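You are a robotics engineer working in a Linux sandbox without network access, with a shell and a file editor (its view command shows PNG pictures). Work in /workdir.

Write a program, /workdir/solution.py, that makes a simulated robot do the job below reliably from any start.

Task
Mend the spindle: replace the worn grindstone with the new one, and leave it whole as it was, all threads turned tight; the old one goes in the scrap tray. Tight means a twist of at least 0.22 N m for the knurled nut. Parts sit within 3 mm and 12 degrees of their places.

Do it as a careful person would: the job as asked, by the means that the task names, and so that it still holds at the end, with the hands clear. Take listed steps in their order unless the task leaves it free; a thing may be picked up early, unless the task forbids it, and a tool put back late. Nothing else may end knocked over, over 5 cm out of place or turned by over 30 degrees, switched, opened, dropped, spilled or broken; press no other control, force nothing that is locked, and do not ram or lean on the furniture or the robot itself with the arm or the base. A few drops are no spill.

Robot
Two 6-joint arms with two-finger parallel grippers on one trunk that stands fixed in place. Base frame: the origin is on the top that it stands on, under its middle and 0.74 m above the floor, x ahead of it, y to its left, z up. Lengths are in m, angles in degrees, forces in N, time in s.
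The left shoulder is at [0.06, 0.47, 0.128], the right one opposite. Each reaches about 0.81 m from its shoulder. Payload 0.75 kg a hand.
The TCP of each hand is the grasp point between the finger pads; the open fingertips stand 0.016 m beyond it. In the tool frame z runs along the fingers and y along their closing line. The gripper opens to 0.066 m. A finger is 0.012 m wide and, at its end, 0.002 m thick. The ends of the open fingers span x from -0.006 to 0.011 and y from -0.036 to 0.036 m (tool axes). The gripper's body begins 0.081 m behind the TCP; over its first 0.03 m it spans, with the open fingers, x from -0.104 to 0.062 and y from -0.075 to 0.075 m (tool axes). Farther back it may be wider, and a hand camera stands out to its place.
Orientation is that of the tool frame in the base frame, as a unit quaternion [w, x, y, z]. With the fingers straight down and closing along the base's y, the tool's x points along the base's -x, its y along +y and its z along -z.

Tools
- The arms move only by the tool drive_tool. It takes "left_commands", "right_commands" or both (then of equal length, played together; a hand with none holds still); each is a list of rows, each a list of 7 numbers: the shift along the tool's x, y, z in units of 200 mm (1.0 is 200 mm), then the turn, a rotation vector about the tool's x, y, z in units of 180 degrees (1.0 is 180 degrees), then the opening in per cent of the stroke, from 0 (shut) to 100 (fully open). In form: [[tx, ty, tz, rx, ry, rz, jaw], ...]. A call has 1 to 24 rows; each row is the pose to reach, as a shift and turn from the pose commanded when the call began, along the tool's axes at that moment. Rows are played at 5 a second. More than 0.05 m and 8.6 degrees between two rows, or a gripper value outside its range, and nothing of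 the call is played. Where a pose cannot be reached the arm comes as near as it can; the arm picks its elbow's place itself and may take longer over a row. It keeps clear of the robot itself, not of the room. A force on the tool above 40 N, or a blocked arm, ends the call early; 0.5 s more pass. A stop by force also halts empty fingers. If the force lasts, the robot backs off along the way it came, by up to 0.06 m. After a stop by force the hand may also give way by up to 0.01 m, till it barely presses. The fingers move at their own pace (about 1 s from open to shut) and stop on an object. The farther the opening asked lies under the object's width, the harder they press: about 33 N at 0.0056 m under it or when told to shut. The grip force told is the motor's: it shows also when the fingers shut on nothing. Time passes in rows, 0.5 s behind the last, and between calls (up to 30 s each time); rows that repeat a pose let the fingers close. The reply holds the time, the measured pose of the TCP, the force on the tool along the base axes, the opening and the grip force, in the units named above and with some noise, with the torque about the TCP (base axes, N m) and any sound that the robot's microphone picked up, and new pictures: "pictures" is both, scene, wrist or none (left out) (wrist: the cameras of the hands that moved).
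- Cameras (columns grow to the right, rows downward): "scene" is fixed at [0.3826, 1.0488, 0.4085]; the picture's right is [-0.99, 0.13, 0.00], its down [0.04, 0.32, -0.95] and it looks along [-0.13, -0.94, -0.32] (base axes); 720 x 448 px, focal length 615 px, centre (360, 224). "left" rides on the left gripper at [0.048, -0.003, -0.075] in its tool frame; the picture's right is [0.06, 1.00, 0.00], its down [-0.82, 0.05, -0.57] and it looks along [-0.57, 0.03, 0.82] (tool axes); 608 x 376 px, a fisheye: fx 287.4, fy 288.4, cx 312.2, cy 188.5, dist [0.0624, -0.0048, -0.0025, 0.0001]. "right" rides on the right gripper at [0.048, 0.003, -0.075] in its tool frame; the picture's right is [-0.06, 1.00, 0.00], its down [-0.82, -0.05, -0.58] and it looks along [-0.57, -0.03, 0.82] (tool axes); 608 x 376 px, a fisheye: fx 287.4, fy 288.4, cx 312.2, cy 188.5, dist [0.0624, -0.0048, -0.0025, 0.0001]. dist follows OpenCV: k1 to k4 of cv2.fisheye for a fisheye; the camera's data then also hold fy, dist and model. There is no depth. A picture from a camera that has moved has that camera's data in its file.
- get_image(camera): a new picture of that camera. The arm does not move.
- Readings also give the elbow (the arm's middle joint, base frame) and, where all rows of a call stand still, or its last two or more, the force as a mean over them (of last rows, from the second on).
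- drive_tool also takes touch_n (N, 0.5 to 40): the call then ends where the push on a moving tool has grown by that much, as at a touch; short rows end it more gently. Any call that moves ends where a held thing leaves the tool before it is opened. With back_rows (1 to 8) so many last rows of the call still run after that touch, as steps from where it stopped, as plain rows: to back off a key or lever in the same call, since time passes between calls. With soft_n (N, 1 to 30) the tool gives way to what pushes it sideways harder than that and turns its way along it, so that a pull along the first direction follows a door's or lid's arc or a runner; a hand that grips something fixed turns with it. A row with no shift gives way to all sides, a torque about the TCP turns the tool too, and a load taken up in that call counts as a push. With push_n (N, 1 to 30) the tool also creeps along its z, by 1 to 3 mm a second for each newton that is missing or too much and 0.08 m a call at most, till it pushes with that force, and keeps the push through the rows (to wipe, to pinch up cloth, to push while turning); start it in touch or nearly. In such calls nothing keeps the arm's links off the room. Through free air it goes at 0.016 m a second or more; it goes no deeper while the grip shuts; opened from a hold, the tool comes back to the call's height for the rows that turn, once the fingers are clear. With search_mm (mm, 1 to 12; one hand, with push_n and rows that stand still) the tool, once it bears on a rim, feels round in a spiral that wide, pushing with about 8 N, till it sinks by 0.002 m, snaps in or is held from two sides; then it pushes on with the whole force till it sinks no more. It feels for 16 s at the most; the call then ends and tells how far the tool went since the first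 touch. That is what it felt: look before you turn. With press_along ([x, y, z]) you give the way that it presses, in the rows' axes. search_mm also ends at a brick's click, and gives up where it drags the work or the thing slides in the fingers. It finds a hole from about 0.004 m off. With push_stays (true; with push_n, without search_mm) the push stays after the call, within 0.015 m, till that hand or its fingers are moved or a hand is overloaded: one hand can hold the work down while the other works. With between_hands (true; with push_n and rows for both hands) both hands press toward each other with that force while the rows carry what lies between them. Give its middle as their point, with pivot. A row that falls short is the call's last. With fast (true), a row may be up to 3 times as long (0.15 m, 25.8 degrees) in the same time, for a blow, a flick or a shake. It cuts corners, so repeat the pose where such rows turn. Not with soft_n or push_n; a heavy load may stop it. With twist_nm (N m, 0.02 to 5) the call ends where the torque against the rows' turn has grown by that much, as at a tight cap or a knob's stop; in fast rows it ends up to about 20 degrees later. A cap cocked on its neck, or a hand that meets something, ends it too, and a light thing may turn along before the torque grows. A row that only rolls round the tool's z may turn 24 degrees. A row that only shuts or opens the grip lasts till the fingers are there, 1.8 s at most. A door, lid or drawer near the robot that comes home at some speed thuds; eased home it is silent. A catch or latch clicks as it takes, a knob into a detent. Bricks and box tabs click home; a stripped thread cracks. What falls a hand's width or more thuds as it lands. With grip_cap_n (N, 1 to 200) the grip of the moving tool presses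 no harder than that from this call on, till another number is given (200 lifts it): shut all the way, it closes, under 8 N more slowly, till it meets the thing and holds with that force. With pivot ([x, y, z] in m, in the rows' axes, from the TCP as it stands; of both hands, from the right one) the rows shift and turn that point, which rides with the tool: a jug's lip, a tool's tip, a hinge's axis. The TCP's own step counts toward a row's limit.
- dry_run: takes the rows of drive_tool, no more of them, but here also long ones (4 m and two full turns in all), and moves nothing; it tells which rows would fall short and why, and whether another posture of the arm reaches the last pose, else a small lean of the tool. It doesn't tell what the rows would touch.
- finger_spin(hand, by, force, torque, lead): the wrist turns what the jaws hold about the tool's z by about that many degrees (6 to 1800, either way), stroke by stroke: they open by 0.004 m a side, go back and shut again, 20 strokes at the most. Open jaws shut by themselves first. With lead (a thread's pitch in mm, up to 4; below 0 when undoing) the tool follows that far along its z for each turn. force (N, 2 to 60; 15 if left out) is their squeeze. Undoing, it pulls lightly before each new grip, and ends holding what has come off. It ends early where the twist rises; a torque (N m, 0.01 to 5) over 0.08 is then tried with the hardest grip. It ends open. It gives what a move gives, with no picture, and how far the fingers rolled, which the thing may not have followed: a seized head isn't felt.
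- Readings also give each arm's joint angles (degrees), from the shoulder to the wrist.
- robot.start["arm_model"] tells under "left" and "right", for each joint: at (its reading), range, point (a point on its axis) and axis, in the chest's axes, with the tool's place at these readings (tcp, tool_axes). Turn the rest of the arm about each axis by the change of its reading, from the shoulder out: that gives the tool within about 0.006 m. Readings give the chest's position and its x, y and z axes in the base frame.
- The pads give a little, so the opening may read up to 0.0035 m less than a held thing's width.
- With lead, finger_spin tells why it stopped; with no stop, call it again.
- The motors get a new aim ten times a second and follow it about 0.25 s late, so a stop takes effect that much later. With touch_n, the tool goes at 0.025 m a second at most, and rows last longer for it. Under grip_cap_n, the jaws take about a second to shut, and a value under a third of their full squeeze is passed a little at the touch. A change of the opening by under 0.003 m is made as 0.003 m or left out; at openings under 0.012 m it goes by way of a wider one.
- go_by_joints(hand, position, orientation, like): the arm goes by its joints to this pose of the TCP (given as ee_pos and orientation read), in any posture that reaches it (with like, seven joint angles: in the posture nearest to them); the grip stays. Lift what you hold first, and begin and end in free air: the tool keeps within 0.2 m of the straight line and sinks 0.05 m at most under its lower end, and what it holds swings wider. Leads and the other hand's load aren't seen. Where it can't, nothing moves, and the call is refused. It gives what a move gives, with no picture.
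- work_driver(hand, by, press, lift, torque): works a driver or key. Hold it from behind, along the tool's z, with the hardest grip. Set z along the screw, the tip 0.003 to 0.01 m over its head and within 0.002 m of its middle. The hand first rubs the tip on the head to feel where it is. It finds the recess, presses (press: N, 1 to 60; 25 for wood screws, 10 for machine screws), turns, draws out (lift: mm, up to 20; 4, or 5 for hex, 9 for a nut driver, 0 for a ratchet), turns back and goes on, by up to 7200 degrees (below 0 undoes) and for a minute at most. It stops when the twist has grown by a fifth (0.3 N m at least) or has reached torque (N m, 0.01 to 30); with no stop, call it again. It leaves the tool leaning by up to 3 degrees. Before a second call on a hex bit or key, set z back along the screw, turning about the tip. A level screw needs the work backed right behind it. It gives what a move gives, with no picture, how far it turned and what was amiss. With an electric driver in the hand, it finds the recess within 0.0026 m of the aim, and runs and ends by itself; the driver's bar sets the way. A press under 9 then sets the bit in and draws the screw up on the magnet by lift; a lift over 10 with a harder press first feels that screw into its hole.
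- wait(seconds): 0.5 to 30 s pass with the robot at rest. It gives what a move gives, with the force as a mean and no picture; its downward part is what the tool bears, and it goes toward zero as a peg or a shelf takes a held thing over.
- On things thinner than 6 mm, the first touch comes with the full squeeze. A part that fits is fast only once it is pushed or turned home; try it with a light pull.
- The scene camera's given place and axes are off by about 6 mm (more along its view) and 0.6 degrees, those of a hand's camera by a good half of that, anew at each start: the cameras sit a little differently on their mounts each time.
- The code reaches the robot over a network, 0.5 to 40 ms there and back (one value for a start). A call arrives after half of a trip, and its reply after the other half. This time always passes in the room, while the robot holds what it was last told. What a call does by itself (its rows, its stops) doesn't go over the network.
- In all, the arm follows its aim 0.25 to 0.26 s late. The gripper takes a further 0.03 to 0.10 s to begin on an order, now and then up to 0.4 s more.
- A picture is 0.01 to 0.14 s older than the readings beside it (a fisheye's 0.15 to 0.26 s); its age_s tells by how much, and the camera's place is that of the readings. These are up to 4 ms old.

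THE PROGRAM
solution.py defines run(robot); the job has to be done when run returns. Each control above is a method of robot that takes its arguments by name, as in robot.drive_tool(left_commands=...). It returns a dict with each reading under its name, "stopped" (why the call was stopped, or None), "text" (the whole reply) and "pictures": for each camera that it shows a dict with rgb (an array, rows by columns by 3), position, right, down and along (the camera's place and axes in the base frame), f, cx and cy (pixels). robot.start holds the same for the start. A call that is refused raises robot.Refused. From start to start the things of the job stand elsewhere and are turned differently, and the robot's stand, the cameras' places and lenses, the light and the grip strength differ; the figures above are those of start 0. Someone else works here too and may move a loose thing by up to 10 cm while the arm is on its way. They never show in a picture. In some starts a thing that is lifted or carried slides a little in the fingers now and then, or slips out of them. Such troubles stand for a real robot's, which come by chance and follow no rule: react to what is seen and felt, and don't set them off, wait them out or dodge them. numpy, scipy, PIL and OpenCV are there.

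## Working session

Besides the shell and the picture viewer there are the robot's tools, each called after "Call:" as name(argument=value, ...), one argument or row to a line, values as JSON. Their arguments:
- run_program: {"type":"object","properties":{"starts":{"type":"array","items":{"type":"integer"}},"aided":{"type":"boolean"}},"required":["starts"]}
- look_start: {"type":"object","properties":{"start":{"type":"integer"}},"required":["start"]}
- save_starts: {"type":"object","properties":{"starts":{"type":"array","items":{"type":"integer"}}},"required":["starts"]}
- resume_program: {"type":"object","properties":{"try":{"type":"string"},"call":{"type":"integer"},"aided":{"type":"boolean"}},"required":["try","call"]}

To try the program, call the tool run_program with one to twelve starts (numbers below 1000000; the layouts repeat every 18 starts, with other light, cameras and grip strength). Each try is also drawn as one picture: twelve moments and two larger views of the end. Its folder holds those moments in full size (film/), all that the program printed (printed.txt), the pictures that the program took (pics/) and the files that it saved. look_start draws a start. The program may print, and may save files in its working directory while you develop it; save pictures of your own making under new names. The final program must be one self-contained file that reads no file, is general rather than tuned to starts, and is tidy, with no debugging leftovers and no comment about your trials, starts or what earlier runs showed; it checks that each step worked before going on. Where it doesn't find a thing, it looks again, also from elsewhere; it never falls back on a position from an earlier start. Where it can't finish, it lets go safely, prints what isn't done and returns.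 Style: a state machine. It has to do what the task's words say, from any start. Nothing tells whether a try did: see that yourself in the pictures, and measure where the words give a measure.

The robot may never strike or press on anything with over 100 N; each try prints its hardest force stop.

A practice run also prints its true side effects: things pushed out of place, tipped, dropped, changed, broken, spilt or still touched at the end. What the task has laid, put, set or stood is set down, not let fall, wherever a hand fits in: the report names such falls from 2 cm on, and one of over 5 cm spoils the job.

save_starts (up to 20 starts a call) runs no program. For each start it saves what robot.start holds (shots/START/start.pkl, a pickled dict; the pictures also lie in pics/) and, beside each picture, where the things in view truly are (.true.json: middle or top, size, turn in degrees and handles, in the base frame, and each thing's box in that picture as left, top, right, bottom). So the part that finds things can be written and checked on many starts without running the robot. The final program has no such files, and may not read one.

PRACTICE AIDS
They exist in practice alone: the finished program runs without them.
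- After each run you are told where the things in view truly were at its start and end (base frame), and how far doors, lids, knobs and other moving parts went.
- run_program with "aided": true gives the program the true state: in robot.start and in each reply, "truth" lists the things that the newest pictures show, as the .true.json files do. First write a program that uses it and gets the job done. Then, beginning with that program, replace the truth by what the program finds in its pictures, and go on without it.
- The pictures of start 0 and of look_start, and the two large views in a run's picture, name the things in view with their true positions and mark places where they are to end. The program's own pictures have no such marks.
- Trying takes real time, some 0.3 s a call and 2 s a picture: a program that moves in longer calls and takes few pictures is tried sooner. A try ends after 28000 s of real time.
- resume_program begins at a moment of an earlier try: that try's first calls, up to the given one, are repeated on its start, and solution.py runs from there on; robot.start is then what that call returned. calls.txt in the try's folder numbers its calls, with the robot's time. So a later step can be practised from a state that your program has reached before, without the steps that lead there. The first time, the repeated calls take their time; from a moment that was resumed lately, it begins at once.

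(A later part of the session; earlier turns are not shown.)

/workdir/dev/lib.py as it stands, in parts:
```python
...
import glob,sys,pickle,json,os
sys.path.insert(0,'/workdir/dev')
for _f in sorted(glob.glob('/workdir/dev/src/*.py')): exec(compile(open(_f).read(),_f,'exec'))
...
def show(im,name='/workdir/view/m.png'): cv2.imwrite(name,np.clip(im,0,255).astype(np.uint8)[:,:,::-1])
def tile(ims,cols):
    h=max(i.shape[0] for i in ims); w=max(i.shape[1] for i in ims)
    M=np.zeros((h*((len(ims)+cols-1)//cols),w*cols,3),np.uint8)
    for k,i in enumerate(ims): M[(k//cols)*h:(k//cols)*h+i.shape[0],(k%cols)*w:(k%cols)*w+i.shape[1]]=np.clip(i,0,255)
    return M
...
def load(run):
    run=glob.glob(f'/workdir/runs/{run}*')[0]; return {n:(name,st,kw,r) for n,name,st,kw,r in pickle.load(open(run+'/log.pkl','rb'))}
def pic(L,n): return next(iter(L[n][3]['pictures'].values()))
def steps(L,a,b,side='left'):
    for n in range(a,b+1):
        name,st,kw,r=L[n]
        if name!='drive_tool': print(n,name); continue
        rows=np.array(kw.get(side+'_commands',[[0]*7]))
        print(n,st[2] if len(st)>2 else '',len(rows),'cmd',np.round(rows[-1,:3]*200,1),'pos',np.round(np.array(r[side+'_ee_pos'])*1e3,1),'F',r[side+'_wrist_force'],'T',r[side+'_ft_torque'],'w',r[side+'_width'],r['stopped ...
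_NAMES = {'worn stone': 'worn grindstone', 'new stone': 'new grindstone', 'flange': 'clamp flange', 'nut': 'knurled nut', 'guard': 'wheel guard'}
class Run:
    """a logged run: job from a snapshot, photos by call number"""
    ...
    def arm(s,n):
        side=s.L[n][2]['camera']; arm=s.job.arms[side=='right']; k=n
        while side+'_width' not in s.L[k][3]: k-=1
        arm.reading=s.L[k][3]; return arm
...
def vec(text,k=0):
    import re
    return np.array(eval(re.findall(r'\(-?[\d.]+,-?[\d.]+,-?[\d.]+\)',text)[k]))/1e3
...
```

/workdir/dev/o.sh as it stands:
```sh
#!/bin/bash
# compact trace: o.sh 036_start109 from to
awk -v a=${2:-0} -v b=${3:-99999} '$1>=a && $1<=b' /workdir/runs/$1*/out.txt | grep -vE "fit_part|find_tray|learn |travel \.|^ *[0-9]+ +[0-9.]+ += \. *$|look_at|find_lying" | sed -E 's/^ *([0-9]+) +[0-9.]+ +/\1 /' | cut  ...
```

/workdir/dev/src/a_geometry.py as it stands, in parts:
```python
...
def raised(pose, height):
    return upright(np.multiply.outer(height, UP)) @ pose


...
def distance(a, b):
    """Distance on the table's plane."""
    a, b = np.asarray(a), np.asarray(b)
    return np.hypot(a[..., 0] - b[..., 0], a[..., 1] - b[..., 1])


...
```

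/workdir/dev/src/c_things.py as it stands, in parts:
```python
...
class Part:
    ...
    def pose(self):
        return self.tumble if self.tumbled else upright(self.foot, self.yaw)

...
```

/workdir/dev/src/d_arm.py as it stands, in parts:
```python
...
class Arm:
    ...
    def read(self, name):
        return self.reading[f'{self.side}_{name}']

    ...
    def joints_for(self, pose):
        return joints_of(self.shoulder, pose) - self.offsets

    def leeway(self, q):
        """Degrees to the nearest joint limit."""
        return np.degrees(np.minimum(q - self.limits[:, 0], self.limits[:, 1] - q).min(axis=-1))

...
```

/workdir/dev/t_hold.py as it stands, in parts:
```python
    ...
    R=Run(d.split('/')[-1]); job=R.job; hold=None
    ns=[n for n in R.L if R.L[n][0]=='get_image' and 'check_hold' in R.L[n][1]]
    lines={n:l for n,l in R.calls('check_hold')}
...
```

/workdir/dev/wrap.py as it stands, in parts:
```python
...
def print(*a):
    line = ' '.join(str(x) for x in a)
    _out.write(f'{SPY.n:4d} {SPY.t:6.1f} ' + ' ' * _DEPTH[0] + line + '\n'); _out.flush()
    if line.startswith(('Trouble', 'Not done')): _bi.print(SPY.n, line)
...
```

Call:
run_program(
  starts=[217,219,221,223,224,226,227,228,229,230,232,233],
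  aided=true,
)

```text
start 217: the program ran to its end; ended at 658 s after 592 calls; force stops 0; side effects: none; picture: runs/048_start217/film.png
truly, at the start (base frame, m): new grindstone middle [0.23, 0.049, 0.013], turned -135.0 degrees; clamp flange middle [0.177, 0.177, 0.093], turned -135.0 degrees; wheel guard middle [0.177, 0.177, 0.08], turned -135.0 degrees; worn grindstone middle [0.177, 0.177, 0.074], turned -135.0 degrees; scrap tray top [0.382, 0.396, 0.004], turned -135.0 degrees; scrap tray middle [0.382, 0.396, 0.011], turned -135.0 degrees; leaflet middle [0.289, -0.129, 0.133], turned -140.0 degrees
truly, at the end (base frame, m): new grindstone middle [0.177, 0.176, 0.074], turned -95.0 degrees; clamp flange middle [0.177, 0.177, 0.093], turned -164.0 degrees; wheel guard middle [0.177, 0.177, 0.08], turned -137.0 degrees; worn grindstone middle [0.384, 0.399, 0.017], turned -74.0 degrees; scrap tray top [0.383, 0.396, 0.004], turned -135.0 degrees; scrap tray middle [0.383, 0.396, 0.011], turned -135.0 degrees; leaflet middle [0.289, -0.129, 0.133], turned -140.0 degrees
calls 592 t 657.5 real 1141 from 19:42:28 cpu 47

start 219: the program ran to its end; ended at 202 s after 118 calls; force stops 0; side effects: none; picture: runs/048_start219/film.png
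truly, at the start (base frame, m): new grindstone middle [0.183, 0.276, 0.013], turned -14.0 degrees; clamp flange middle [0.15, 0.0, 0.093], turned 90.0 degrees; wheel guard middle [0.15, 0.0, 0.08], turned 90.0 degrees; worn grindstone middle [0.15, 0.0, 0.074], turned 90.0 degrees; scrap tray top [0.16, -0.3, 0.004], turned 90.0 degrees; scrap tray middle [0.16, -0.3, 0.011], turned 90.0 degrees
truly, at the end (base frame, m): new grindstone middle [0.183, 0.276, 0.013], turned -14.0 degrees; wheel guard middle [0.161, 0.001, 0.093], turned 74.0 degrees; worn grindstone middle [0.15, 0.0, 0.074], turned 90.0 degrees; scrap tray top [0.16, -0.3, 0.004], turned 90.0 degrees; scrap tray middle [0.16, -0.3, 0.011], turned 90.0 degrees
51 Trouble while trying to take off the guard: the left arm did not get there: stopped in row 7 (left hand): the held thing left the tool; the commanded pose is now the measured one
76 Trouble while trying to take off the guard: the left arm did not get there: stopped in row 11 (left hand): the held thing left the tool; the commanded pose is now the measured one
107 Trouble while trying to take off the guard: the left arm is at the end of its reach
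108 Trouble while trying to take off the guard: the left arm finds no free way
109 Trouble while trying to take off the guard: the left arm finds no free way
110 Trouble while trying to take off the guard: the left arm finds no free way
111 Not done: take off the guard; unscrew the nut; take off the flange; put the worn stone in the scrap tray; fit the new stone; fit the flange; start the nut on its thread; run the nut down; tighten the nut; fit the guard; check that all is in place
112 Trouble: the left arm finds no free way
calls 118 t 202.4 real 454 from 19:43:00 cpu 77

start 221: the program ran to its end; ended at 898 s after 788 calls; force stops 1, the hardest at 43 N; side effects: none; picture: runs/048_start221/film.png
truly, at the start (base frame, m): new grindstone middle [0.115, 0.082, 0.013], turned 161.0 degrees; clamp flange middle [0.247, 0.177, 0.093], turned -135.0 degrees; wheel guard middle [0.248, 0.177, 0.08], turned -135.0 degrees; worn grindstone middle [0.247, 0.177, 0.074], turned -135.0 degrees; scrap tray top [0.453, 0.396, 0.004], turned -135.0 degrees; scrap tray middle [0.453, 0.396, 0.011], turned -135.0 degrees
truly, at the end (base frame, m): new grindstone middle [0.247, 0.177, 0.074], turned -162.0 degrees; clamp flange middle [0.247, 0.176, 0.093], turned -156.0 degrees; wheel guard middle [0.248, 0.177, 0.08], turned -132.0 degrees; worn grindstone middle [0.454, 0.392, 0.017], turned -97.0 degrees; scrap tray top [0.454, 0.397, 0.004], turned -135.0 degrees; scrap tray middle [0.454, 0.397, 0.011], turned -135.0 degrees
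288 Trouble while trying to fit the new stone: the left arm did not get there: stopped in row 3 (left hand): the force on the tool passed its limit at 43 N (the readings are from after the stop); the commanded pose is now the measured one
505 Trouble while trying to tighten the nut: the nut took only 0.29 N m
647 INJECT yaw
calls 788 t 898.0 real 1455 from 19:43:32 cpu 97

start 223: the program ran to its end; ended at 791 s after 736 calls; force stops 0; side effects: none; picture: runs/048_start223/film.png
truly, at the start (base frame, m): new grindstone middle [0.112, 0.027, 0.013], turned -164.0 degrees; clamp flange middle [0.247, 0.177, 0.093], turned -135.0 degrees; knurled nut middle [0.247, 0.177, 0.107], turned -135.0 degrees; wheel guard middle [0.248, 0.177, 0.08], turned -135.0 degrees; worn grindstone middle [0.247, 0.177, 0.074], turned -135.0 degrees; scrap tray top [0.453, 0.396, 0.004], turned -135.0 degrees; scrap tray middle [0.453, 0.396, 0.011], turned -135.0 degrees; leaflet middle [0.377, 0.01, 0.133], turned -139.0 degrees
truly, at the end (base frame, m): new grindstone middle [0.248, 0.177, 0.074], turned 146.0 degrees; clamp flange middle [0.247, 0.177, 0.093], turned -135.0 degrees; knurled nut middle [0.247, 0.177, 0.107], turned 11.0 degrees; wheel guard middle [0.248, 0.177, 0.08], turned -135.0 degrees; worn grindstone middle [0.454, 0.395, 0.017], turned -85.0 degrees; scrap tray top [0.453, 0.396, 0.004], turned -135.0 degrees; scrap tray middle [0.453, 0.396, 0.011], turned -135.0 degrees
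577 Trouble while trying to tighten the nut: the nut took only 0.29 N m
598 INJECT yaw
calls 736 t 791.4 real 1287 from 19:43:37 cpu 49

start 224: the program ran to its end; ended at 715 s after 607 calls; force stops 0; side effects: none; picture: runs/048_start224/film.png
truly, at the start (base frame, m): new grindstone middle [0.092, 0.074, 0.013], turned -5.0 degrees; clamp flange middle [0.247, 0.177, 0.093], turned -135.0 degrees; knurled nut middle [0.247, 0.177, 0.107], turned -135.0 degrees; wheel guard middle [0.248, 0.177, 0.08], turned -135.0 degrees; worn grindstone middle [0.247, 0.177, 0.074], turned -135.0 degrees; scrap tray top [0.453, 0.396, 0.004], turned -135.0 degrees; scrap tray middle [0.453, 0.396, 0.011], turned -135.0 degrees
truly, at the end (base frame, m): new grindstone middle [0.247, 0.177, 0.074], turned -65.0 degrees; clamp flange middle [0.247, 0.177, 0.093], turned 75.0 degrees; knurled nut middle [0.247, 0.177, 0.107], turned -76.0 degrees; wheel guard middle [0.248, 0.177, 0.08], turned -135.0 degrees; worn grindstone middle [0.446, 0.392, 0.017], turned -85.0 degrees; scrap tray top [0.453, 0.396, 0.004], turned -135.0 degrees; scrap tray middle [0.453, 0.396, 0.011], turned -135.0 degrees
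187 Trouble while trying to unscrew the nut: the left arm did not get there: stopped in row 16 (left hand): the held thing left the tool; the commanded pose is now the measured one
292 Trouble while trying to fit the new stone: the new stone does not come to stand
518 Trouble while trying to tighten the nut: the nut took only 0.32 N m
calls 607 t 715.4 real 1186 from 19:43:41 cpu 64

start 226: the program ran to its end; ended at 758 s after 665 calls; force stops 0; side effects: none; picture: runs/048_start226/film.png
truly, at the start (base frame, m): new grindstone middle [0.133, 0.004, 0.013], turned 78.0 degrees; clamp flange middle [0.247, 0.177, 0.093], turned -135.0 degrees; wheel guard middle [0.248, 0.177, 0.08], turned -135.0 degrees; worn grindstone middle [0.247, 0.177, 0.074], turned -135.0 degrees; scrap tray top [0.453, 0.396, 0.004], turned -135.0 degrees; scrap tray middle [0.453, 0.396, 0.011], turned -135.0 degrees
truly, at the end (base frame, m): new grindstone middle [0.247, 0.177, 0.074], turned -3.0 degrees; clamp flange middle [0.247, 0.177, 0.093], turned 157.0 degrees; wheel guard middle [0.248, 0.177, 0.08], turned -136.0 degrees; worn grindstone middle [0.454, 0.399, 0.017], turned -85.0 degrees; scrap tray top [0.453, 0.396, 0.004], turned -135.0 degrees; scrap tray middle [0.453, 0.396, 0.011], turned -135.0 degrees
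453 Trouble while trying to tighten the nut: the nut took only 0.29 N m
523 INJECT yaw
calls 665 t 758.2 real 1223 from 19:42:59 cpu 50

start 227: the program ran to its end; ended at 785 s after 706 calls; force stops 0; side effects: none; picture: runs/048_start227/film.png
truly, at the start (base frame, m): new grindstone middle [0.029, -0.114, 0.013], turned -49.0 degrees; clamp flange middle [0.177, 0.106, 0.093], turned -135.0 degrees; wheel guard middle [0.177, 0.106, 0.08], turned -135.0 degrees; worn grindstone middle [0.177, 0.106, 0.074], turned -135.0 degrees; scrap tray top [0.382, 0.325, 0.004], turned -135.0 degrees; scrap tray middle [0.382, 0.325, 0.011], turned -135.0 degrees
truly, at the end (base frame, m): new grindstone middle [0.177, 0.107, 0.074], turned 170.0 degrees; clamp flange middle [0.176, 0.106, 0.093], turned -154.0 degrees; wheel guard middle [0.177, 0.106, 0.08], turned -137.0 degrees; worn grindstone middle [0.385, 0.321, 0.017], turned -115.0 degrees; scrap tray top [0.382, 0.325, 0.004], turned -135.0 degrees; scrap tray middle [0.382, 0.325, 0.011], turned -135.0 degrees
484 Trouble while trying to tighten the nut: the nut took only 0.29 N m
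563 INJECT yaw
calls 706 t 785.3 real 1348 from 19:42:32 cpu 53

start 228: the program ran to its end; ended at 745 s after 668 calls; force stops 0; side effects: none; picture: runs/048_start228/film.png
truly, at the start (base frame, m): new grindstone middle [0.115, 0.068, 0.013], turned -106.0 degrees; clamp flange middle [0.247, 0.177, 0.093], turned -135.0 degrees; wheel guard middle [0.248, 0.177, 0.08], turned -135.0 degrees; worn grindstone middle [0.247, 0.177, 0.074], turned -135.0 degrees; scrap tray top [0.453, 0.396, 0.004], turned -135.0 degrees; scrap tray middle [0.453, 0.396, 0.011], turned -135.0 degrees
truly, at the end (base frame, m): new grindstone middle [0.247, 0.177, 0.074], turned 174.0 degrees; clamp flange middle [0.248, 0.177, 0.093], turned -135.0 degrees; wheel guard middle [0.248, 0.177, 0.08], turned -138.0 degrees; worn grindstone middle [0.453, 0.395, 0.017], turned -56.0 degrees; scrap tray top [0.453, 0.396, 0.004], turned -135.0 degrees; scrap tray middle [0.453, 0.396, 0.011], turned -135.0 degrees
509 Trouble while trying to tighten the nut: the nut took only 0.31 N m
calls 668 t 744.7 real 1295 from 19:42:33 cpu 48

start 229: the program ran to its end; ended at 801 s after 713 calls; force stops 0; side effects: none; picture: runs/048_start229/film.png
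truly, at the start (base frame, m): new grindstone middle [0.198, 0.14, 0.013], turned 20.0 degrees; clamp flange middle [0.177, -0.035, 0.093], turned 135.0 degrees; wheel guard middle [0.177, -0.036, 0.08], turned 135.0 degrees; worn grindstone middle [0.177, -0.035, 0.074], turned 135.0 degrees; scrap tray top [0.396, -0.24, 0.004], turned 135.0 degrees; scrap tray middle [0.396, -0.24, 0.011], turned 135.0 degrees
truly, at the end (base frame, m): new grindstone middle [0.177, -0.035, 0.074], turned 81.0 degrees; clamp flange middle [0.177, -0.035, 0.093], turned 136.0 degrees; knurled nut middle [0.177, -0.035, 0.107], turned 146.0 degrees; wheel guard middle [0.177, -0.036, 0.08], turned 133.0 degrees; worn grindstone middle [0.399, -0.235, 0.017], turned 165.0 degrees; scrap tray top [0.396, -0.24, 0.004], turned 135.0 degrees; scrap tray middle [0.396, -0.24, 0.011], turned 135.0 degrees
610 Trouble while trying to tighten the nut: the nut took only 0.33 N m
calls 713 t 801.2 real 1337 from 19:42:57 cpu 54

start 230: the program ran to its end; ended at 697 s after 637 calls; force stops 0; side effects: none; picture: runs/048_start230/film.png
truly, at the start (base frame, m): new grindstone middle [0.108, -0.063, 0.013], turned -173.0 degrees; clamp flange middle [0.247, 0.177, 0.093], turned -135.0 degrees; knurled nut middle [0.247, 0.177, 0.107], turned -135.0 degrees; wheel guard middle [0.248, 0.177, 0.08], turned -135.0 degrees; worn grindstone middle [0.247, 0.177, 0.074], turned -135.0 degrees; scrap tray top [0.453, 0.396, 0.004], turned -135.0 degrees; scrap tray middle [0.453, 0.396, 0.011], turned -135.0 degrees
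truly, at the end (base frame, m): new grindstone middle [0.248, 0.176, 0.074], turned 157.0 degrees; clamp flange middle [0.247, 0.177, 0.093], turned 155.0 degrees; knurled nut middle [0.247, 0.177, 0.107], turned 21.0 degrees; wheel guard middle [0.248, 0.177, 0.08], turned -131.0 degrees; worn grindstone middle [0.454, 0.396, 0.017], turned -81.0 degrees; scrap tray top [0.453, 0.396, 0.004], turned -135.0 degrees; scrap tray middle [0.453, 0.396, 0.011], turned -135.0 degrees
552 Trouble while trying to tighten the nut: the nut took only 0.30 N m
calls 637 t 696.6 real 1217 from 19:42:33 cpu 50

start 232: the program ran to its end; ended at 922 s after 815 calls; force stops 0; side effects: none; picture: runs/048_start232/film.png
truly, at the start (base frame, m): new grindstone middle [0.069, 0.082, 0.013], turned 17.0 degrees; clamp flange middle [0.247, 0.177, 0.093], turned -135.0 degrees; knurled nut middle [0.247, 0.177, 0.107], turned -135.0 degrees; wheel guard middle [0.248, 0.177, 0.08], turned -135.0 degrees; worn grindstone middle [0.247, 0.177, 0.074], turned -135.0 degrees; scrap tray top [0.453, 0.396, 0.004], turned -135.0 degrees; scrap tray middle [0.453, 0.396, 0.011], turned -135.0 degrees; leaflet middle [0.453, 0.085, 0.133], turned -128.0 degrees
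truly, at the end (base frame, m): new grindstone middle [0.248, 0.176, 0.074], turned -42.0 degrees; clamp flange middle [0.248, 0.177, 0.093], turned -142.0 degrees; knurled nut middle [0.247, 0.177, 0.107], turned 146.0 degrees; wheel guard middle [0.248, 0.177, 0.08], turned -137.0 degrees; worn grindstone middle [0.452, 0.397, 0.017], turned -78.0 degrees; scrap tray top [0.454, 0.396, 0.004], turned -135.0 degrees; scrap tray middle [0.454, 0.396, 0.011], turned -135.0 degrees; leaflet middle [0.453, 0.085, 0.133], turned -128.0 degrees
406 Trouble while trying to start the nut on its thread: the left arm did not get there: stopped in row 5 (left hand): the held thing left the tool; the commanded pose is now the measured one
676 INJECT yaw
calls 815 t 922.2 real 1448 from 19:43:41 cpu 127

start 233: the program ran to its end; ended at 815 s after 694 calls; force stops 0; side effects: none; picture: runs/048_start233/film.png
truly, at the start (base frame, m): new grindstone middle [0.073, 0.101, 0.013], turned -167.0 degrees; clamp flange middle [0.248, -0.106, 0.093], turned 135.0 degrees; wheel guard middle [0.247, -0.106, 0.08], turned 135.0 degrees; worn grindstone middle [0.248, -0.106, 0.074], turned 135.0 degrees; scrap tray top [0.481, -0.301, 0.004], turned 127.0 degrees; leaflet middle [0.174, -0.282, 0.133], turned 149.0 degrees; scrap tray middle [0.481, -0.301, 0.011], turned 127.0 degrees
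truly, at the end (base frame, m): new grindstone middle [0.247, -0.106, 0.074], turned -86.0 degrees; clamp flange middle [0.248, -0.106, 0.093], turned 133.0 degrees; knurled nut middle [0.248, -0.106, 0.107], turned -135.0 degrees; wheel guard middle [0.248, -0.106, 0.081], turned 143.0 degrees; worn grindstone middle [0.483, -0.298, 0.017], turned 96.0 degrees; scrap tray top [0.482, -0.3, 0.004], turned 127.0 degrees; leaflet middle [0.174, -0.282, 0.133], turned 149.0 degrees; scrap tray middle [0.482, -0.3, 0.011], turned 127.0 degrees
567 Trouble while trying to tighten the nut: the nut took only 0.32 N m
582 INJECT yaw
686 Trouble while trying to check that all is in place: the right arm did not get there: stopped in row 11 (right hand): the held thing left the tool; the commanded pose is now the measured one
calls 694 t 814.9 real 1337 from 19:43:01 cpu 57
```

```bash
cd /workdir && grep -h UNDO runs/048*/out.txt | sed 's/^.*UNDO//' | sort | cut -c1-150; dev/o.sh 048_start219 30 120 220
```

```text
 after 0.36 -0.00 0.12 0.13 0.15 0.15 0.20 0.25 0.27 0.29 0.25 0.22 0.25 0.29 0.28 0.26 0.19 0.22 0.22 0.20 0.22 0.16 0.23
 after 0.37 0.06 0.18 0.23 0.24 0.22 0.18 0.17 0.15 0.15 0.15 0.15 0.09 0.09 0.07 0.06 0.11 0.13 0.12 0.21 0.25 0.22 0.24
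 after 0.37 0.07 0.06 0.18 0.23 0.29 0.28 0.27 0.28 0.24 0.23 0.23 0.23 0.23 0.17 0.23 0.13 0.16 0.16 0.16 0.12 0.13 0.12
 after 0.37 0.10 0.14 0.22 0.25 0.31 0.29 0.26 0.28 0.33 0.26 0.26 0.25 0.27 0.23 0.25 0.22 0.23 0.21 0.18 0.13 0.13 0.15
 after 0.38 0.04 0.16 0.21 0.29 0.27 0.26 0.23 0.23 0.23 0.25 0.20 0.23 0.20 0.17 0.16 0.16 0.12 0.12 0.07 0.11 0.08 0.14
 after 0.38 0.08 0.11 0.16 0.18 0.21 0.19 0.15 0.13 0.08 0.07 0.06 0.11 0.11 0.11 0.19 0.19 0.23 0.27 0.35 0.35 0.32 0.35
 after 0.38 0.08 0.12 0.20 0.25 0.28 0.26 0.22 0.26 0.22 0.17 0.17 0.16 0.16 0.15 0.14 0.12 0.13 0.09 0.12 0.09 0.14 0.07
 after 0.38 0.13 0.24 0.18 0.15 0.15 0.19 0.09 0.12 0.07 0.12 0.14 0.18 0.23 0.21 0.25 0.28 0.29 0.28 0.31 0.28 0.24 0.25
 after 0.39 0.06 0.12 0.19 0.26 0.28 0.27 0.28 0.22 0.18 0.24 0.21 0.19 0.17 0.19 0.18 0.18 0.13 0.18 0.14 0.11 0.14 0.12
 after 0.45 0.01 0.08 0.14 0.17 0.20 0.25 0.24 0.23 0.25 0.32 0.35 0.35 0.28 0.37 0.33 0.28 0.26 0.27 0.26 0.24 0.22 0.22
 after 0.47 0.01 0.11 0.22 0.29 0.35 0.31 0.38 0.39 0.35 0.34 0.33 0.30 0.34 0.34 0.30 0.30 0.28 0.25 0.22 0.21 0.21 0.24
 original 0.05 0.12 0.12 0.10 0.06 0.06 0.08 0.03 0.04 0.06 0.04 0.06 0.05 0.08 0.09 0.03 0.07 0.05 0.11 -0.01 0.06 0.04
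 original 0.06 0.02 0.08 0.09 0.08 0.08 0.03 0.07 0.05 0.07 0.07 0.01 0.07 0.04 0.06 0.06 0.05 0.07 0.04 -0.00 0.04 0.05
 original 0.06 0.08 0.11 0.08 0.10 0.04 0.05 0.07 0.06 0.07 0.06 0.08 0.07 0.05 0.09 0.06 0.06 0.05 0.05 0.08 0.07 0.06
 original 0.07 0.08 0.09 0.07 0.06 0.05 0.04 -0.02 0.05 0.06 0.06 0.04 0.05 0.07 0.06 0.11 0.05 0.07 0.05 0.05 0.04 0.04
 original 0.07 0.09 0.04 0.09 0.07 0.10 0.01 0.03 0.02 0.03 0.04 0.04 0.07 0.06 0.09 0.08 0.09 0.11 0.05 0.06 0.12 0.08
 original 0.07 0.11 0.17 0.10 0.14 0.05 0.07 0.03 0.07 0.06 0.05 0.08 -0.01 0.06 0.08 0.06 0.11 0.07 0.07 0.10 0.08 0.07
 original 0.08 0.07 0.05 0.03 0.08 0.05 0.03 0.01 0.03 -0.01 0.08 0.05 0.00 0.04 0.01 0.04 0.04 0.05 0.04 0.02 0.05 0.04
 original 0.10 0.09 0.10 0.13 0.10 0.09 0.08 0.10 0.04 0.07 0.06 0.05 0.10 0.12 0.05 0.08 0.09 0.08 0.08 0.08 0.08 0.09
 original 0.10 0.15 0.10 0.10 0.13 0.06 0.11 0.07 0.09 0.04 0.07 0.07 0.07 0.09 0.06 0.08 0.08 0.06 0.10 0.03 0.07 0.07
 original 0.11 0.15 0.09 0.11 0.10 0.00 0.05 0.08 0.01 0.10 0.10 0.06 0.06 0.09 0.01 0.09 -0.00 0.10 0.08 0.03 0.02 0.06
 original 0.12 0.14 0.12 0.06 0.05 0.06 0.11 0.05 0.03 0.03 0.03 0.03 0.09 0.08 0.04 0.03 0.10 0.10 0.09 0.02 0.07 0.04
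30 choose_stroke  = None left gauged ['right', 'left'] stroke (np.int64(-60), np.int64(80)) lean 15  spindle (149.4,1.0,0.0)@89 err(-0.6,1.0,0.0) tilt 0 yaw 90.0 tray (151.5,-305.1,0.0)@90 leaflet (-214.6,116.4,0.0)@36 s
30 guard_off 
30 take guard table
30 choose_grip guard table = (left, 0.048, (153.2,2.4,148.7) y20/l10) 
30 take_hold left guard (153.2,2.4,148.7) y20/l10 0.048
32 track . guard = True (151.6,2.7,13.6) err(1.6,2.7,1.6) tilt 0 yaw 90.0
41 settle left (155.4,4.1,170.7) y20/l10 = None miss (0.0,-0.4,3.4) 0.4deg
42 track . guard = True (151.4,3.0,13.8) err(1.4,3.0,1.8) tilt 0 yaw 90.0
48 lower left (155.2,4.4,150.5) y20/l10 5 = False miss (-0.7,0.1,1.2) F [0.0, 0.0, 2.5]
50 check_hold left guard = . hold (-20.9,-1.2,133.5) w 0.0248 tip 0.5 err(2.4,2.4,2.7) tilt 0 yaw 90.0
50 = True w 0.0248 hold (-20.9,-1.2,133.5)
51 ** stopped: stopped in row 7 (left hand): the held thing left the tool; the commanded pose is now the measured one heard: pop
51 Trouble while trying to take off the guard: the left arm did not get there: stopped in row 7 (left hand): the held thing left the tool; the commanded pose is now the measured one
51 recover 
53 guard_off 
53 seek guard
53 put guard (149.4,1.0,12.0)@89 = None tilt 0 to 0 mid (149.4,1.0,79.5) true (150.0,0.0,81.0) tilt 0
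55 track . guard = True (149.8,1.3,13.4) err(-0.2,1.3,0.4) tilt 0 yaw 91.0
55 take guard table
55 face_guard 
57 spot . guard (149.8,1.3,13.4) 0.12 = True (149.9,1.8,13.9) err(-0.1,1.8,0.9) tilt 0 yaw 91.0
57 choose_grip guard table = (left, 0.048, (153.7,3.2,150.6) y20/l10) 
57 take_hold left guard (153.7,3.2,150.6) y20/l10 0.048
59 track . guard = True (151.8,3.1,14.9) err(1.8,3.1,1.9) tilt 0 yaw 91.0
65 settle left (155.6,4.5,172.1) y20/l10 = None miss (-0.4,-0.6,-1.4) 0.1deg
66 track . guard = True (151.3,3.4,14.0) err(1.3,3.4,1.0) tilt 0 yaw 91.0
73 lower left (155.1,4.8,150.7) y20/l10 5 = False miss (-0.2,0.9,-1.6) F [0.0, 2.6, 1.2]
75 check_hold left guard = . hold (-20.1,-2.0,130.4) w 0.0248 tip 0.8 err(2.7,2.3,3.1) tilt 0 yaw 91.0
75 = True w 0.0248 hold (-20.1,-2.0,130.4)
76 ** stopped: stopped in row 11 (left hand): the held thing left the tool; the commanded pose is now the measured one heard: None
76 Trouble while trying to take off the guard: the left arm did not get there: stopped in row 11 (left hand): the held thing left the tool; the commanded pose is now the measured one
76 recover 
78 guard_off 
78 seek guard
78 put guard (149.4,1.0,12.0)@89 = None tilt 0 to 0 mid (149.4,1.0,79.5) true (161.0,1.0,93.0) tilt 27
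80 track . guard = False (149.4,1.0,12.0) err(-11.6,-0.0,-2.0) tilt 27 yaw 75.0
82 examine guard (157.3,4.8,83.1)
87 put guard (130.0,8.8,33.6)@10 = None tilt 27 to -12 mid (160.4,2.4,93.5) true (161.0,1.0,93.0) tilt 27
87 = True 
87 take guard table
87 face_guard 
87 choose_grip guard table = (left, 0.066, (192.3,-4.2,155.9) y-12/l12) 
87 take_hold left guard (192.3,-4.2,155.9) y-12/l12 0.066
90 track . guard = True (132.5,7.8,34.5) tilt 27 to -10 mid (162.5,2.3,94.7) true (161.0,1.0,93.0) tilt 27
99 settle left (193.9,-3.5,182.5) y-12/l12 = None miss (0.8,0.4,-3.9) 0.4deg
100 track . guard = True (132.0,8.7,33.2) tilt 27 to -11 mid (162.1,3.0,93.3) true (161.0,1.0,93.0) tilt 27
105 lower left (193.6,-3.0,156.0) y-12/l12 5 = False miss (-0.4,-0.8,1.0) F [5.0, -11.0, 1.4]
107 check_hold left guard = . hold (36.5,1.6,131.3) w 0.025 tip 27.6 err(-29.4,7.9,22.1) tilt 27 yaw 74.0
107 = True w 0.025 hold (36.5,1.6,131.3)
107 Trouble while trying to take off the guard: the left arm is at the end of its reach
107 recover 
108 guard_off 
108 take guard table
108 = left 
108 park left spindle
108 choose_spot left spindle = (300.4,100.6,0.4)@-10 
108 Trouble while trying to take off the guard: the left arm finds no free way
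108 recover 
109 guard_off 
109 take guard table
109 = left 
109 park left spindle
109 choose_spot left spindle = (300.4,100.6,0.4)@-10 
109 Trouble while trying to take off the guard: the left arm finds no free way
109 recover 
110 guard_off 
110 take guard table
110 = left 
110 park left spindle
110 choose_spot left spindle = (300.4,100.6,0.4)@-10 
110 Trouble while trying to take off the guard: the left arm finds no free way
110 recover 
111 Not done: take off the guard; unscrew the nut; take off the flange; put the worn stone in the scrap tray; fit the new stone; fit the flange; start the nut on its thread; run the nut down; tighten the nut; fit the gua
111 leave 
111 recover 
112 park left table
112 choose_spot left table = (300.4,100.6,0.4)@-10 
112 Trouble: the left arm finds no free way
115 lower left (192.6,-3.1,111.1) y-12/l12 = True miss (0.4,-0.2,46.1) F [2.0, -3.4, 0.8]
115 put guard (132.1,8.5,35.8)@10 = None tilt 27 to -11 mid (162.4,2.7,95.8) true (161.0,1.0,93.0) tilt 27
117 let_go left table = None 
```

```bash
cd /workdir && python3 - <<'E'
import sys; sys.path.insert(0,'/workdir/dev')
from lib import *
R=Run('048_start219','107_recover'); job=R.job; arm=job.arms[0]
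print(np.degrees(arm.limits).round(1).T, np.degrees(arm.offsets).round(1))
for h in np.arange(0,.2,.02):
    q=arm.joints_for(raised(arm.pose(),h)); print(round(h,2),np.degrees(q).round(1),arm.leeway(q).round(1))
R=Run('048_start219','78_guard_off')
ims=[]
for n in range(78,118):
    if R.L[n][0]=='get_image':
        im=pic(R.L,n)['rgb'].copy(); cv2.putText(im,str(n),(5,20),0,.7,(255,0,0),2); ims.append(im)
show(tile(ims[:6],3))
E
dev/o.sh 048_start221 255 330 220; dev/o.sh 048_start224 255 330 220
```

```text
[[ -76.7 -104.    23.3 -175.  -105.  -175. ]
 [ 100.    70.   151.3  175.   126.   175. ]] [-2.3 -0.2 -0.2  3.5 -1.7 -1. ]
0.0 [-67.7  32.3  57.7 -14.   97.8 -58. ] 9.0
0.02 [-67.7  32.5  53.5 -14.1 101.7 -58.8] 9.0
0.04 [-67.7  33.2  48.4 -14.3 105.9 -59.6] 9.0
0.06 [-67.7  34.5  42.3 -14.6 110.7 -60.6] 9.0
0.08 [-67.7  36.9  34.  -15.  116.4 -61.8] 9.0
0.1 [-67.7  42.9  18.6 -16.2 125.7 -64.1] -4.7
0.12 [-67.7  44.8  11.5 -17.  130.7 -65.5] -11.8
0.14 [-67.7  43.3  11.5 -17.3 132.1 -66. ] -11.8
0.16 [-67.7  41.9  11.5 -17.6 133.5 -66.4] -11.8
0.18 [-67.7  40.5  11.5 -17.9 134.9 -66.9] -11.8
255 let_go left tray = None 
255 check_tray 
258 spot . worn stone (445.1,394.8,10.1) 0.12 = True (445.7,392.9,9.4) err(-7.3,0.9,5.4) tilt 0 yaw -97.0
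258 new_in 
258 bring new stone spindle
258 take new stone spindle
258 choose_grip new stone spindle = (left, 0.066, (138.2,85.9,23.2) y-0/l10) 
258 take_hold left new stone (138.2,85.9,23.2) y-0/l10 0.066
260 spot . new stone (134.4,85.9,0.0) 0.12 = True (111.8,83.1,2.3) err(-3.2,1.1,2.3) tilt 0 yaw 161.0
260 = False w 0.0659 hold (0.7,-0.0,22.7)
260 choose_grip new stone spindle = (left, 0.066, (117.1,81.2,24.4) y-20/l30) 
260 take_hold left new stone (117.1,81.2,24.4) y-20/l30 0.066
263 spot . new stone (111.8,83.1,2.3) 0.12 = True (112.4,81.9,2.4) err(-2.6,-0.1,2.4) tilt 0 yaw 161.0
275 settle left (117.7,80.0,48.5) y-20/l30 = None miss (0.4,-0.4,1.1) 0.3deg
276 spot . new stone (112.4,81.9,2.4) 0.03 = True (112.9,81.8,2.9) err(-2.1,-0.2,2.9) tilt 0 yaw 161.0
283 lower left (118.2,79.9,25.0) y-20/l30 5 = False miss (0.2,-0.0,0.1) F [0.8, -0.9, 2.5]
285 check_hold left new stone = . hold (-5.7,-0.0,20.0) w 0.0573 tip 0.0 err(-1.8,-0.1,4.0) tilt 0 yaw 161.0
285 = True w 0.0573 hold (-5.7,-0.0,20.0)
286 = left 
286 fit_on left
286 = False 
286 park left spindle
286 choose_spot left spindle = (260.0,440.0,0.0)@50 
288 ** stopped: stopped in row 3 (left hand): the force on the tool passed its limit at 43 N (the readings are from after the stop); the commanded pose is now the measured one heard: None
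288 Trouble while trying to fit the new stone: the left arm did not get there: stopped in row 3 (left hand): the force on the tool passed its limit at 43 N (the readings are from after the stop); the commanded pose is no
288 recover 
289 new_in 
289 bring new stone spindle
289 take new stone spindle
289 = left 
289 fit_on left
289 = False 
289 park left spindle
289 choose_spot left spindle = (260.0,440.0,0.0)@50 
291 check_hold left new stone = . hold (-6.0,0.4,21.5) w 0.0569 tip 1.6 err(-7.3,-0.5,3.8) tilt 1 yaw -123.0
291 set_down left (260.0,440.0,0.0)@50
299 lower left (263.4,444.1,3.7) y50/l29 5 = True miss (-0.1,-0.3,20.9) F [5.8, 1.9, 9.6]
299 put new stone (259.9,439.6,3.0)@50 = None tilt 0 to 104 mid (259.9,439.6,15.5) true (267.0,440.0,13.0) tilt 0
301 let_go left table = None 
301 take new stone spindle
301 seek new stone
304 examine new stone (259.4,439.0,14.2)
308 put new stone (259.6,437.3,0.5)@170 = None tilt 1 to 176 mid (259.6,437.3,13.0) true (267.0,440.0,13.0) tilt 0
308 = True 
308 choose_grip new stone spindle = (left, 0.066, (262.5,436.2,23.6) y-20/l5) 
308 take_hold left new stone (262.5,436.2,23.6) y-20/l5 0.066
310 spot . new stone (259.6,437.3,0.5) 0.12 = True (258.0,439.3,1.3) err(-9.0,-0.7,1.3) tilt 0 yaw -123.0
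313 settle left (260.9,438.2,48.5) y-20/l5 = None miss (-0.3,0.4,0.8) 0.2deg
314 spot . new stone (258.0,439.3,1.3) 0.03 = True (258.3,440.1,1.1) err(-8.7,0.1,1.1) tilt 0 yaw -123.0
320 lower left (261.3,439.0,24.3) y-20/l5 5 = False miss (0.5,-0.6,1.0) F [1.1, 0.4, 3.1]
322 check_hold left new stone = . hold (2.0,0.4,22.6) w 0.0566 tip 0.7 err(-8.9,0.9,2.6) tilt 0 yaw -123.0
322 = True w 0.0566 hold (2.0,0.4,22.6)
323 = left 
323 fit_on left
325 check_hold left new stone = . hold (1.5,0.0,22.1) w 0.0566 tip 0.8 err(-6.7,2.1,2.9) tilt 1 yaw -162.0
325 slide_on left (243.1,176.3,86.0) y-60/l5
257 lower left (446.9,393.4,6.6) y-10/l5 5 = True miss (0.4,-0.3,28.1) F [4.1, 0.0, 9.0]
257 = True 
257 = left 
257 put worn stone (444.9,393.2,14.1)@-10 = None tilt 0 to -180 mid (444.9,393.2,26.6) true (446.0,392.0,16.0) tilt 0
259 let_go left tray = None 
259 check_tray 
262 spot . worn stone (444.9,393.2,14.1) 0.12 = True (444.6,393.8,14.1) err(-1.4,1.8,10.1) tilt 0 yaw -85.0
262 new_in 
262 bring new stone spindle
262 take new stone spindle
262 choose_grip new stone spindle = (left, 0.066, (123.3,68.5,22.9) y-0/l20) 
262 take_hold left new stone (123.3,68.5,22.9) y-0/l20 0.066
265 spot . new stone (118.4,68.5,0.0) 0.12 = True (98.0,78.6,5.8) err(6.0,4.6,5.8) tilt 0 yaw -5.0
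268 settle left (102.8,78.6,52.7) y-0/l20 = None miss (0.1,-0.2,3.8) 0.5deg
269 spot . new stone (98.0,78.6,5.8) 0.03 = True (98.0,78.8,5.9) err(6.0,4.8,5.9) tilt 0 yaw -5.0
276 lower left (102.9,78.8,28.8) y-0/l20 5 = False miss (0.5,-0.0,1.1) F [1.0, -0.2, 3.0]
278 check_hold left new stone = . hold (-3.6,0.0,21.1) w 0.0571 tip 1.3 err(6.6,4.3,7.4) tilt 0 yaw -5.0
278 = True w 0.0571 hold (-3.6,0.0,21.1)
279 = left 
279 fit_on left
279 = False 
279 park left spindle
279 choose_spot left spindle = (480.0,260.0,0.0)@-20 
282 check_hold left new stone = . hold (-4.3,0.1,21.1) w 0.0571 tip 2.2 err(3.4,1.4,14.6) tilt 3 yaw -25.0
282 set_down left (480.0,260.0,0.0)@-20
290 lower left (483.4,258.7,3.2) y-20/l21 5 = True miss (0.5,-0.4,31.0) F [5.3, -3.4, 9.9]
292 lower left (483.4,258.7,3.2) y-20/l21 7 = True miss (0.6,-0.3,31.1) F [2.6, -1.6, 8.2]
292 Trouble while trying to fit the new stone: the new stone does not come to stand
292 recover 
293 new_in 
293 bring new stone spindle
293 take new stone spindle
293 = left 
293 fit_on left
296 check_hold left new stone = . hold (-4.3,-0.2,21.2) w 0.0571 tip 0.3 err(3.0,4.8,7.1) tilt 1 yaw -66.0
296 slide_on left (252.1,178.8,88.4) y-60/l22
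302 settle left (252.1,178.8,143.9) y-60/l22 = None miss (-0.1,-0.2,0.4) 0.1deg
318 lower left (252.1,178.8,76.4) y-60/l22 5 = True miss (0.6,-0.6,13.5) F [6.8, -10.4, 11.0]
318 = True 
318 = True 
318 = left 
318 put new stone (250.7,181.3,68.7)@-60 = None tilt 0 to 153 mid (250.7,181.3,81.2) true (247.0,177.0,74.0) tilt 1
320 let_go left spindle = None 
321 track . new stone = True (250.4,181.3,70.4) err(3.4,4.3,9.4) tilt 0 yaw -66.0
321 flange_on 
321 bring flange spindle
321 take flange spindle
321 choose_grip flange spindle = (left, 0.036, (342.3,340.8,30.0) y40/l-0) 
321 take_hold left flange (342.3,340.8,30.0) y40/l-0 0.036
324 spot . flange (340.4,339.2,7.0) 0.12 = True (340.4,339.0,5.4) err(-1.6,3.0,5.4) tilt 0 yaw 175.0
327 settle left (342.3,340.6,41.4) y40/l-0 = None miss (0.5,0.0,0.4) 0.2deg
328 spot . flange (340.4,339.0,5.4) 0.03 = True (340.9,340.3,5.1) err(-1.1,4.3,5.1) tilt 0 yaw 175.0
```

View /workdir/view/m.png

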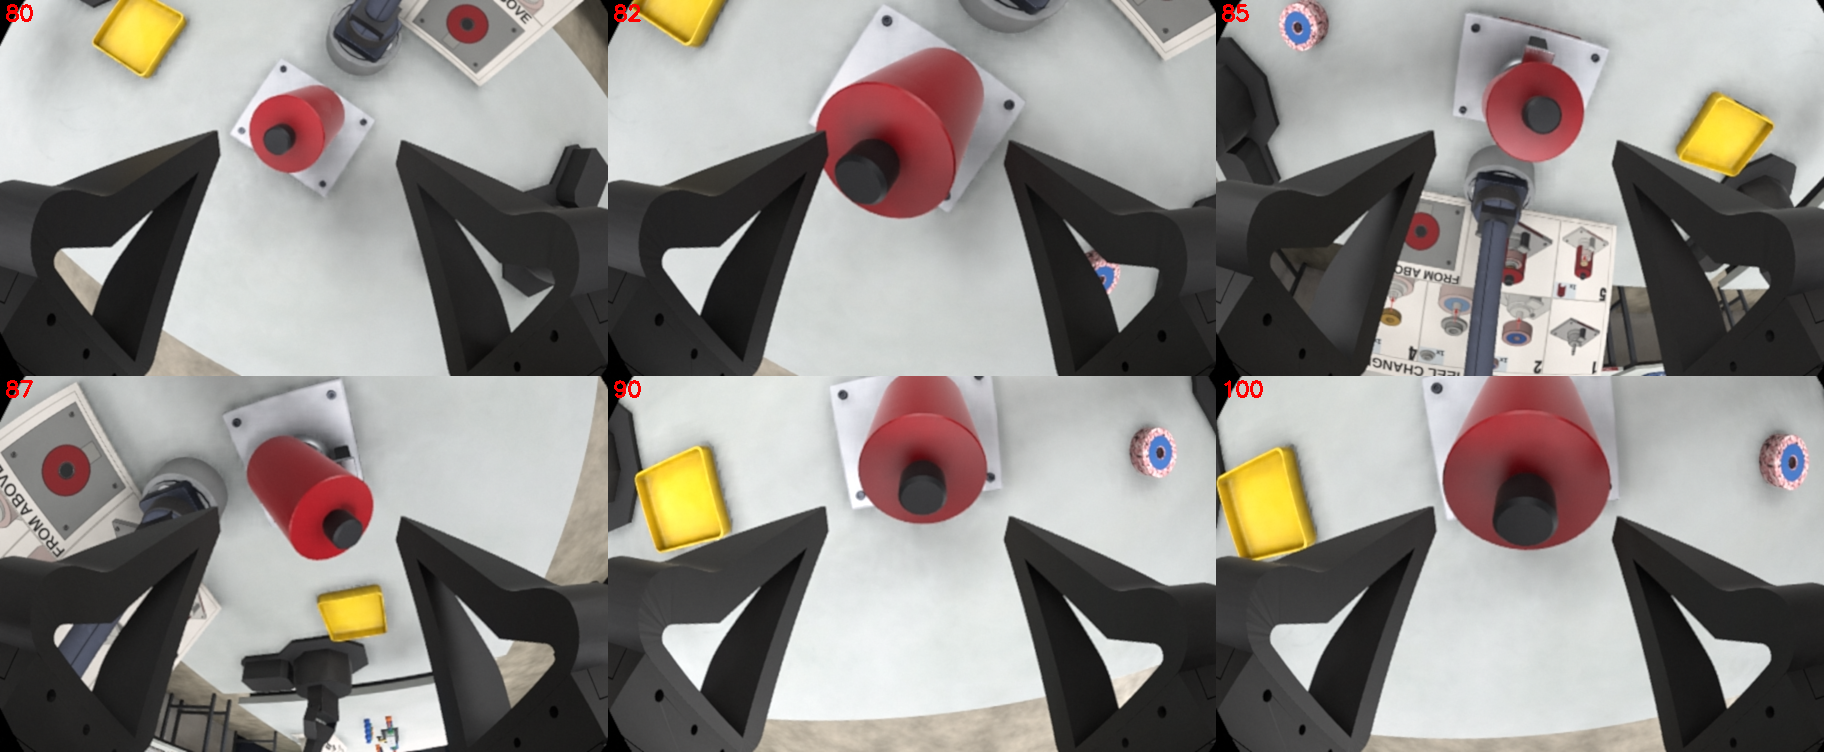

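```bash
cd /workdir && python3 - <<'E'
import sys,re; sys.path.insert(0,'/workdir/dev')
from lib import *
R=Run('048_start221','288_recover'); job=R.job; arm=job.arms[0]
steps(R.L,284,292)
for n in (287,288):
    r=R.L[n][3]; print(n,r['left_joint angles'],r['left_elbow'],r['text'][:600])
    print([(t['name'],t['centre']) for t in r.get('truth',[]) if 'centre' in t])
print([(p.name,p.place,p.foot) for p in job.parts]); print(np.round(np.array(R.L[288][2]['left_commands'])[:,:6]*[200,200,200,180,180,180],1))
hs=[]
for d in sorted(glob.glob('/workdir/runs/04[3-8]*')):
    ls=open(d+'/out.txt').read().split('\n')
    for a,b in zip(ls,ls[1:]):
        if ' set_down ' in a and ' lower ' in b and '= True' in b: hs.append((round(vec(b,1)[2]*1e3-18,1),d[-8:]))
h=np.array([x[0] for x in hs]); print(len(h),np.percentile(h,[0,1,5,50,95,99,100])); print(sorted(hs)[:5],sorted(hs)[-14:])
E
```

```text
284 take_hold 2 cmd [0. 0. 0.] pos [118.8  76.8  12. ] F [-1.2, 2.7, 5.6] T [-0.12, -0.17, -0.01] w 0.0573 
285 get_image
286 move 4 cmd [ 14.6  -1.8 -35. ] pos [119.3  77.2  35. ] F [0.4, -0.5, -4.8] T [-0.18, -0.08, 0.08] w 0.0573 
287 travel 24 cmd [-79.3 278.9 -62.4] pos [298.5 308.6  88.9] F [-4.4, 7.2, 24.8] T [-0.94, -0.99, -0.05] w 0.0569 
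288 travel 10 cmd [-49.  134.5  16.6] pos [298.2 310.7  85.8] F [-5.3, 2.1, -1.9] T [-0.07, -0.18, 0.08] w 0.0569 stopped in row 3 (left hand): the force on the tool passed its limit at 43 N (the readings are from after the stop); the commanded pose is now the measured one
289 recover 2 cmd [-0.  0.  0.] pos [298.3 310.8  85.9] F [-5.5, 1.5, -1.9] T [-0.08, -0.2, 0.08] w 0.0569 
290 travel 9 cmd [-35.7 143.5  25.5] pos [267.  446.   41.6] F [5.7, 0.1, -3.0] T [-0.1, 0.17, -0.04] w 0.0569 
291 get_image
292 steer 1 cmd [-3.5  1.7  2.6] pos [268.  449.1  37.9] F [4.0, 1.1, -2.6] T [-0.09, 0.15, -0.03] w 0.0569 
287 [21.3, 4.9, 0.0, 116.0, 19.0, 78.8, 37.4] [0.139, 0.4388, 0.4221] t: 356.1
left_ee_pos: [0.2985, 0.3086, 0.0889]
left_orientation: [-0.222, -0.196, 0.954, -0.052]
left_wrist_force: [-4.4, 7.2, 24.8]
left_ft_torque: [-0.94, -0.99, -0.05]
left_width: 0.0569
left_gripper_force: 31.3
left_joint angles: [21.3, 4.9, 0.0, 116.0, 19.0, 78.8, 37.4]
left_elbow: [0.139, 0.4388, 0.4221]
right_ee_pos: [0.3069, -0.4158, 0.3327]
right_orientation: [0.023, 0.02, 0.999, 0.016]
right_wrist_force: [0.1, 0.1, -0.1]
right_ft_torque: [0.0, 0.01, 0.01]
right_width: 0.0659
right_gripper_force: 0.0
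right_joint angles: [11.4, -18.7, 0.0, 89.0, 1.4, 106.8, 14.0]
right_elbow: [0.0209, 
[('new grindstone', [0.294, 0.305, 0.087]), ('clamp flange', [0.228, 0.318, 0.007]), ('wheel guard', [0.379, 0.268, 0.068]), ('worn grindstone', [0.453, 0.392, 0.017]), ('scrap tray', [0.453, 0.396, 0.011]), ('leaflet', [0.478, -0.025, 0.133])]
288 [20.4, 4.2, 0.0, 117.6, 19.9, 76.9, 33.8] [0.1362, 0.4421, 0.4229] t: 357.1
left_ee_pos: [0.2982, 0.3107, 0.0858]
left_orientation: [-0.214, -0.179, 0.958, -0.069]
left_wrist_force: [-5.3, 2.1, -1.9]
left_ft_torque: [-0.07, -0.18, 0.08]
left_width: 0.0569
left_gripper_force: 31.7
left_joint angles: [20.4, 4.2, 0.0, 117.6, 19.9, 76.9, 33.8]
left_elbow: [0.1362, 0.4421, 0.4229]
right_ee_pos: [0.3069, -0.4158, 0.3327]
right_orientation: [0.023, 0.02, 0.999, 0.016]
right_wrist_force: [0.9, 0.1, 0.4]
right_ft_torque: [0.02, 0.03, -0.01]
right_width: 0.0659
right_gripper_force: 0.1
right_joint angles: [11.4, -18.7, 0.0, 89.0, 1.4, 106.8, 14.0]
right_elbow: [0.0209,
[('new grindstone', [0.294, 0.307, 0.083]), ('clamp flange', [0.228, 0.318, 0.007]), ('wheel guard', [0.379, 0.268, 0.068]), ('worn grindstone', [0.453, 0.392, 0.017]), ('scrap tray', [0.453, 0.396, 0.011]), ('leaflet', [0.478, -0.025, 0.133])]
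[('worn stone', 'tray', array([0.4457, 0.3929, 0.0094])), ('flange', 'table', array([0.2207, 0.3201, 0.0028])), ('nut', 'table', array([0.2598, 0.0402, 0.004 ])), ('guard', 'table', array([0.4207, 0.1999, 0.0051])), ('new stone', 'hand', array([0.1129, 0.0818, 0.0029]))]
[[ -9.4   5.5   9.4   0.6  -0.4  -0.7]
 [-18.9  24.1   4.9   2.3  -0.5  -3.8]
 [-26.9  31.   14.4   2.9  -0.1  -5.2]
 [-34.4  50.6  10.8   4.9  -0.2  -8.5]
 [-40.7  71.1  10.2   6.6  -0.2 -12. ]
 [-45.3  92.1  10.9   8.5  -0.1 -15.6]
 [-48.1 113.4  13.   10.4   0.  -19.4]
 [-49.  134.5  16.6  12.4   0.2 -23.4]
 [-49.  134.5  16.6  12.4   0.2 -23.4]
 [-49.  134.5  16.6  12.4   0.2 -23.4]]
292 [-4.7   -2.045 -0.645  2.9    7.145 10.009 20.2  ]
[(np.float64(-4.7), 'start232'), (np.float64(-2.6), 'start232'), (np.float64(-2.5), 'start178'), (np.float64(-2.0), 'start196'), (np.float64(-2.0), 'start224')] [(np.float64(7.3), 'start178'), (np.float64(7.3), 'start195'), (np.float64(7.6), 'start176'), (np.float64(7.8), 'start178'), (np.float64(7.9), 'start204'), (np.float64(8.1), 'start188'), (np.float64(8.2), 'start178'), (np.float64(8.5), 'start150'), (np.float64(8.5), 'start178'), (np.float64(8.6), 'start181'), (np.float64(10.0), 'start188'), (np.float64(10.1), 'start224'), (np.float64(13.0), 'start224'), (np.float64(20.2), 'start197')]
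```

```bash
cd /workdir && cat > dev/t_someone.py <<'E'
"""parts that jump while no hand is near"""
import sys; sys.path.insert(0,'/workdir/dev')
from lib import *
for d in sorted(sum((glob.glob(f'/workdir/runs/{p}*') for p in sys.argv[1:]),[])):
    try: L=load(d.split('/')[-1])
    except Exception: continue
    last={}; hands={}
    for n in sorted(L):
        r=L[n][3]
        if 'left_ee_pos' in r: hands[n]=(np.array(r['left_ee_pos']),np.array(r['right_ee_pos']),r['left_width'],r['right_width'])
        for t in r.get('truth',[]):
            if t['name'] in _NAMES.values() and 'centre' in t:
                p=last.get(t['name']); c=np.array(t['centre'])
                if p is not None and distance(p[1],c)>.012 and abs(p[1][2]-c[2])<.003 and t['foot_top_z'][0]<.006 and p[2]<.006:
                    ks=[k for k in hands if p[0]-1<=k<=n]
                    near=min((min(np.linalg.norm(hands[k][i]-p[1]) for i in (0,1)) for k in ks),default=9)
                    print(d[-12:],t['name'],p[0],n,[s for s in L[n][1] if s not in('drive','follow')][:5],np.round(p[1]*1e3),np.round(c*1e3),'moved',round(distance(p[1],c)*1e3),'hand',round(near*1e3))
                last[t['name']]=(n,c,t['foot_top_z'][0])
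E
python3 dev/t_someone.py 043 046 047 048 | cut -c1-220
```

```text
Traceback (most recent call last):
  File "/workdir/dev/t_someone.py", line 12, in <module>
    if t['name'] in _NAMES.values() and 'centre' in t:
                    ^^^^^^
NameError: name '_NAMES' is not defined
```

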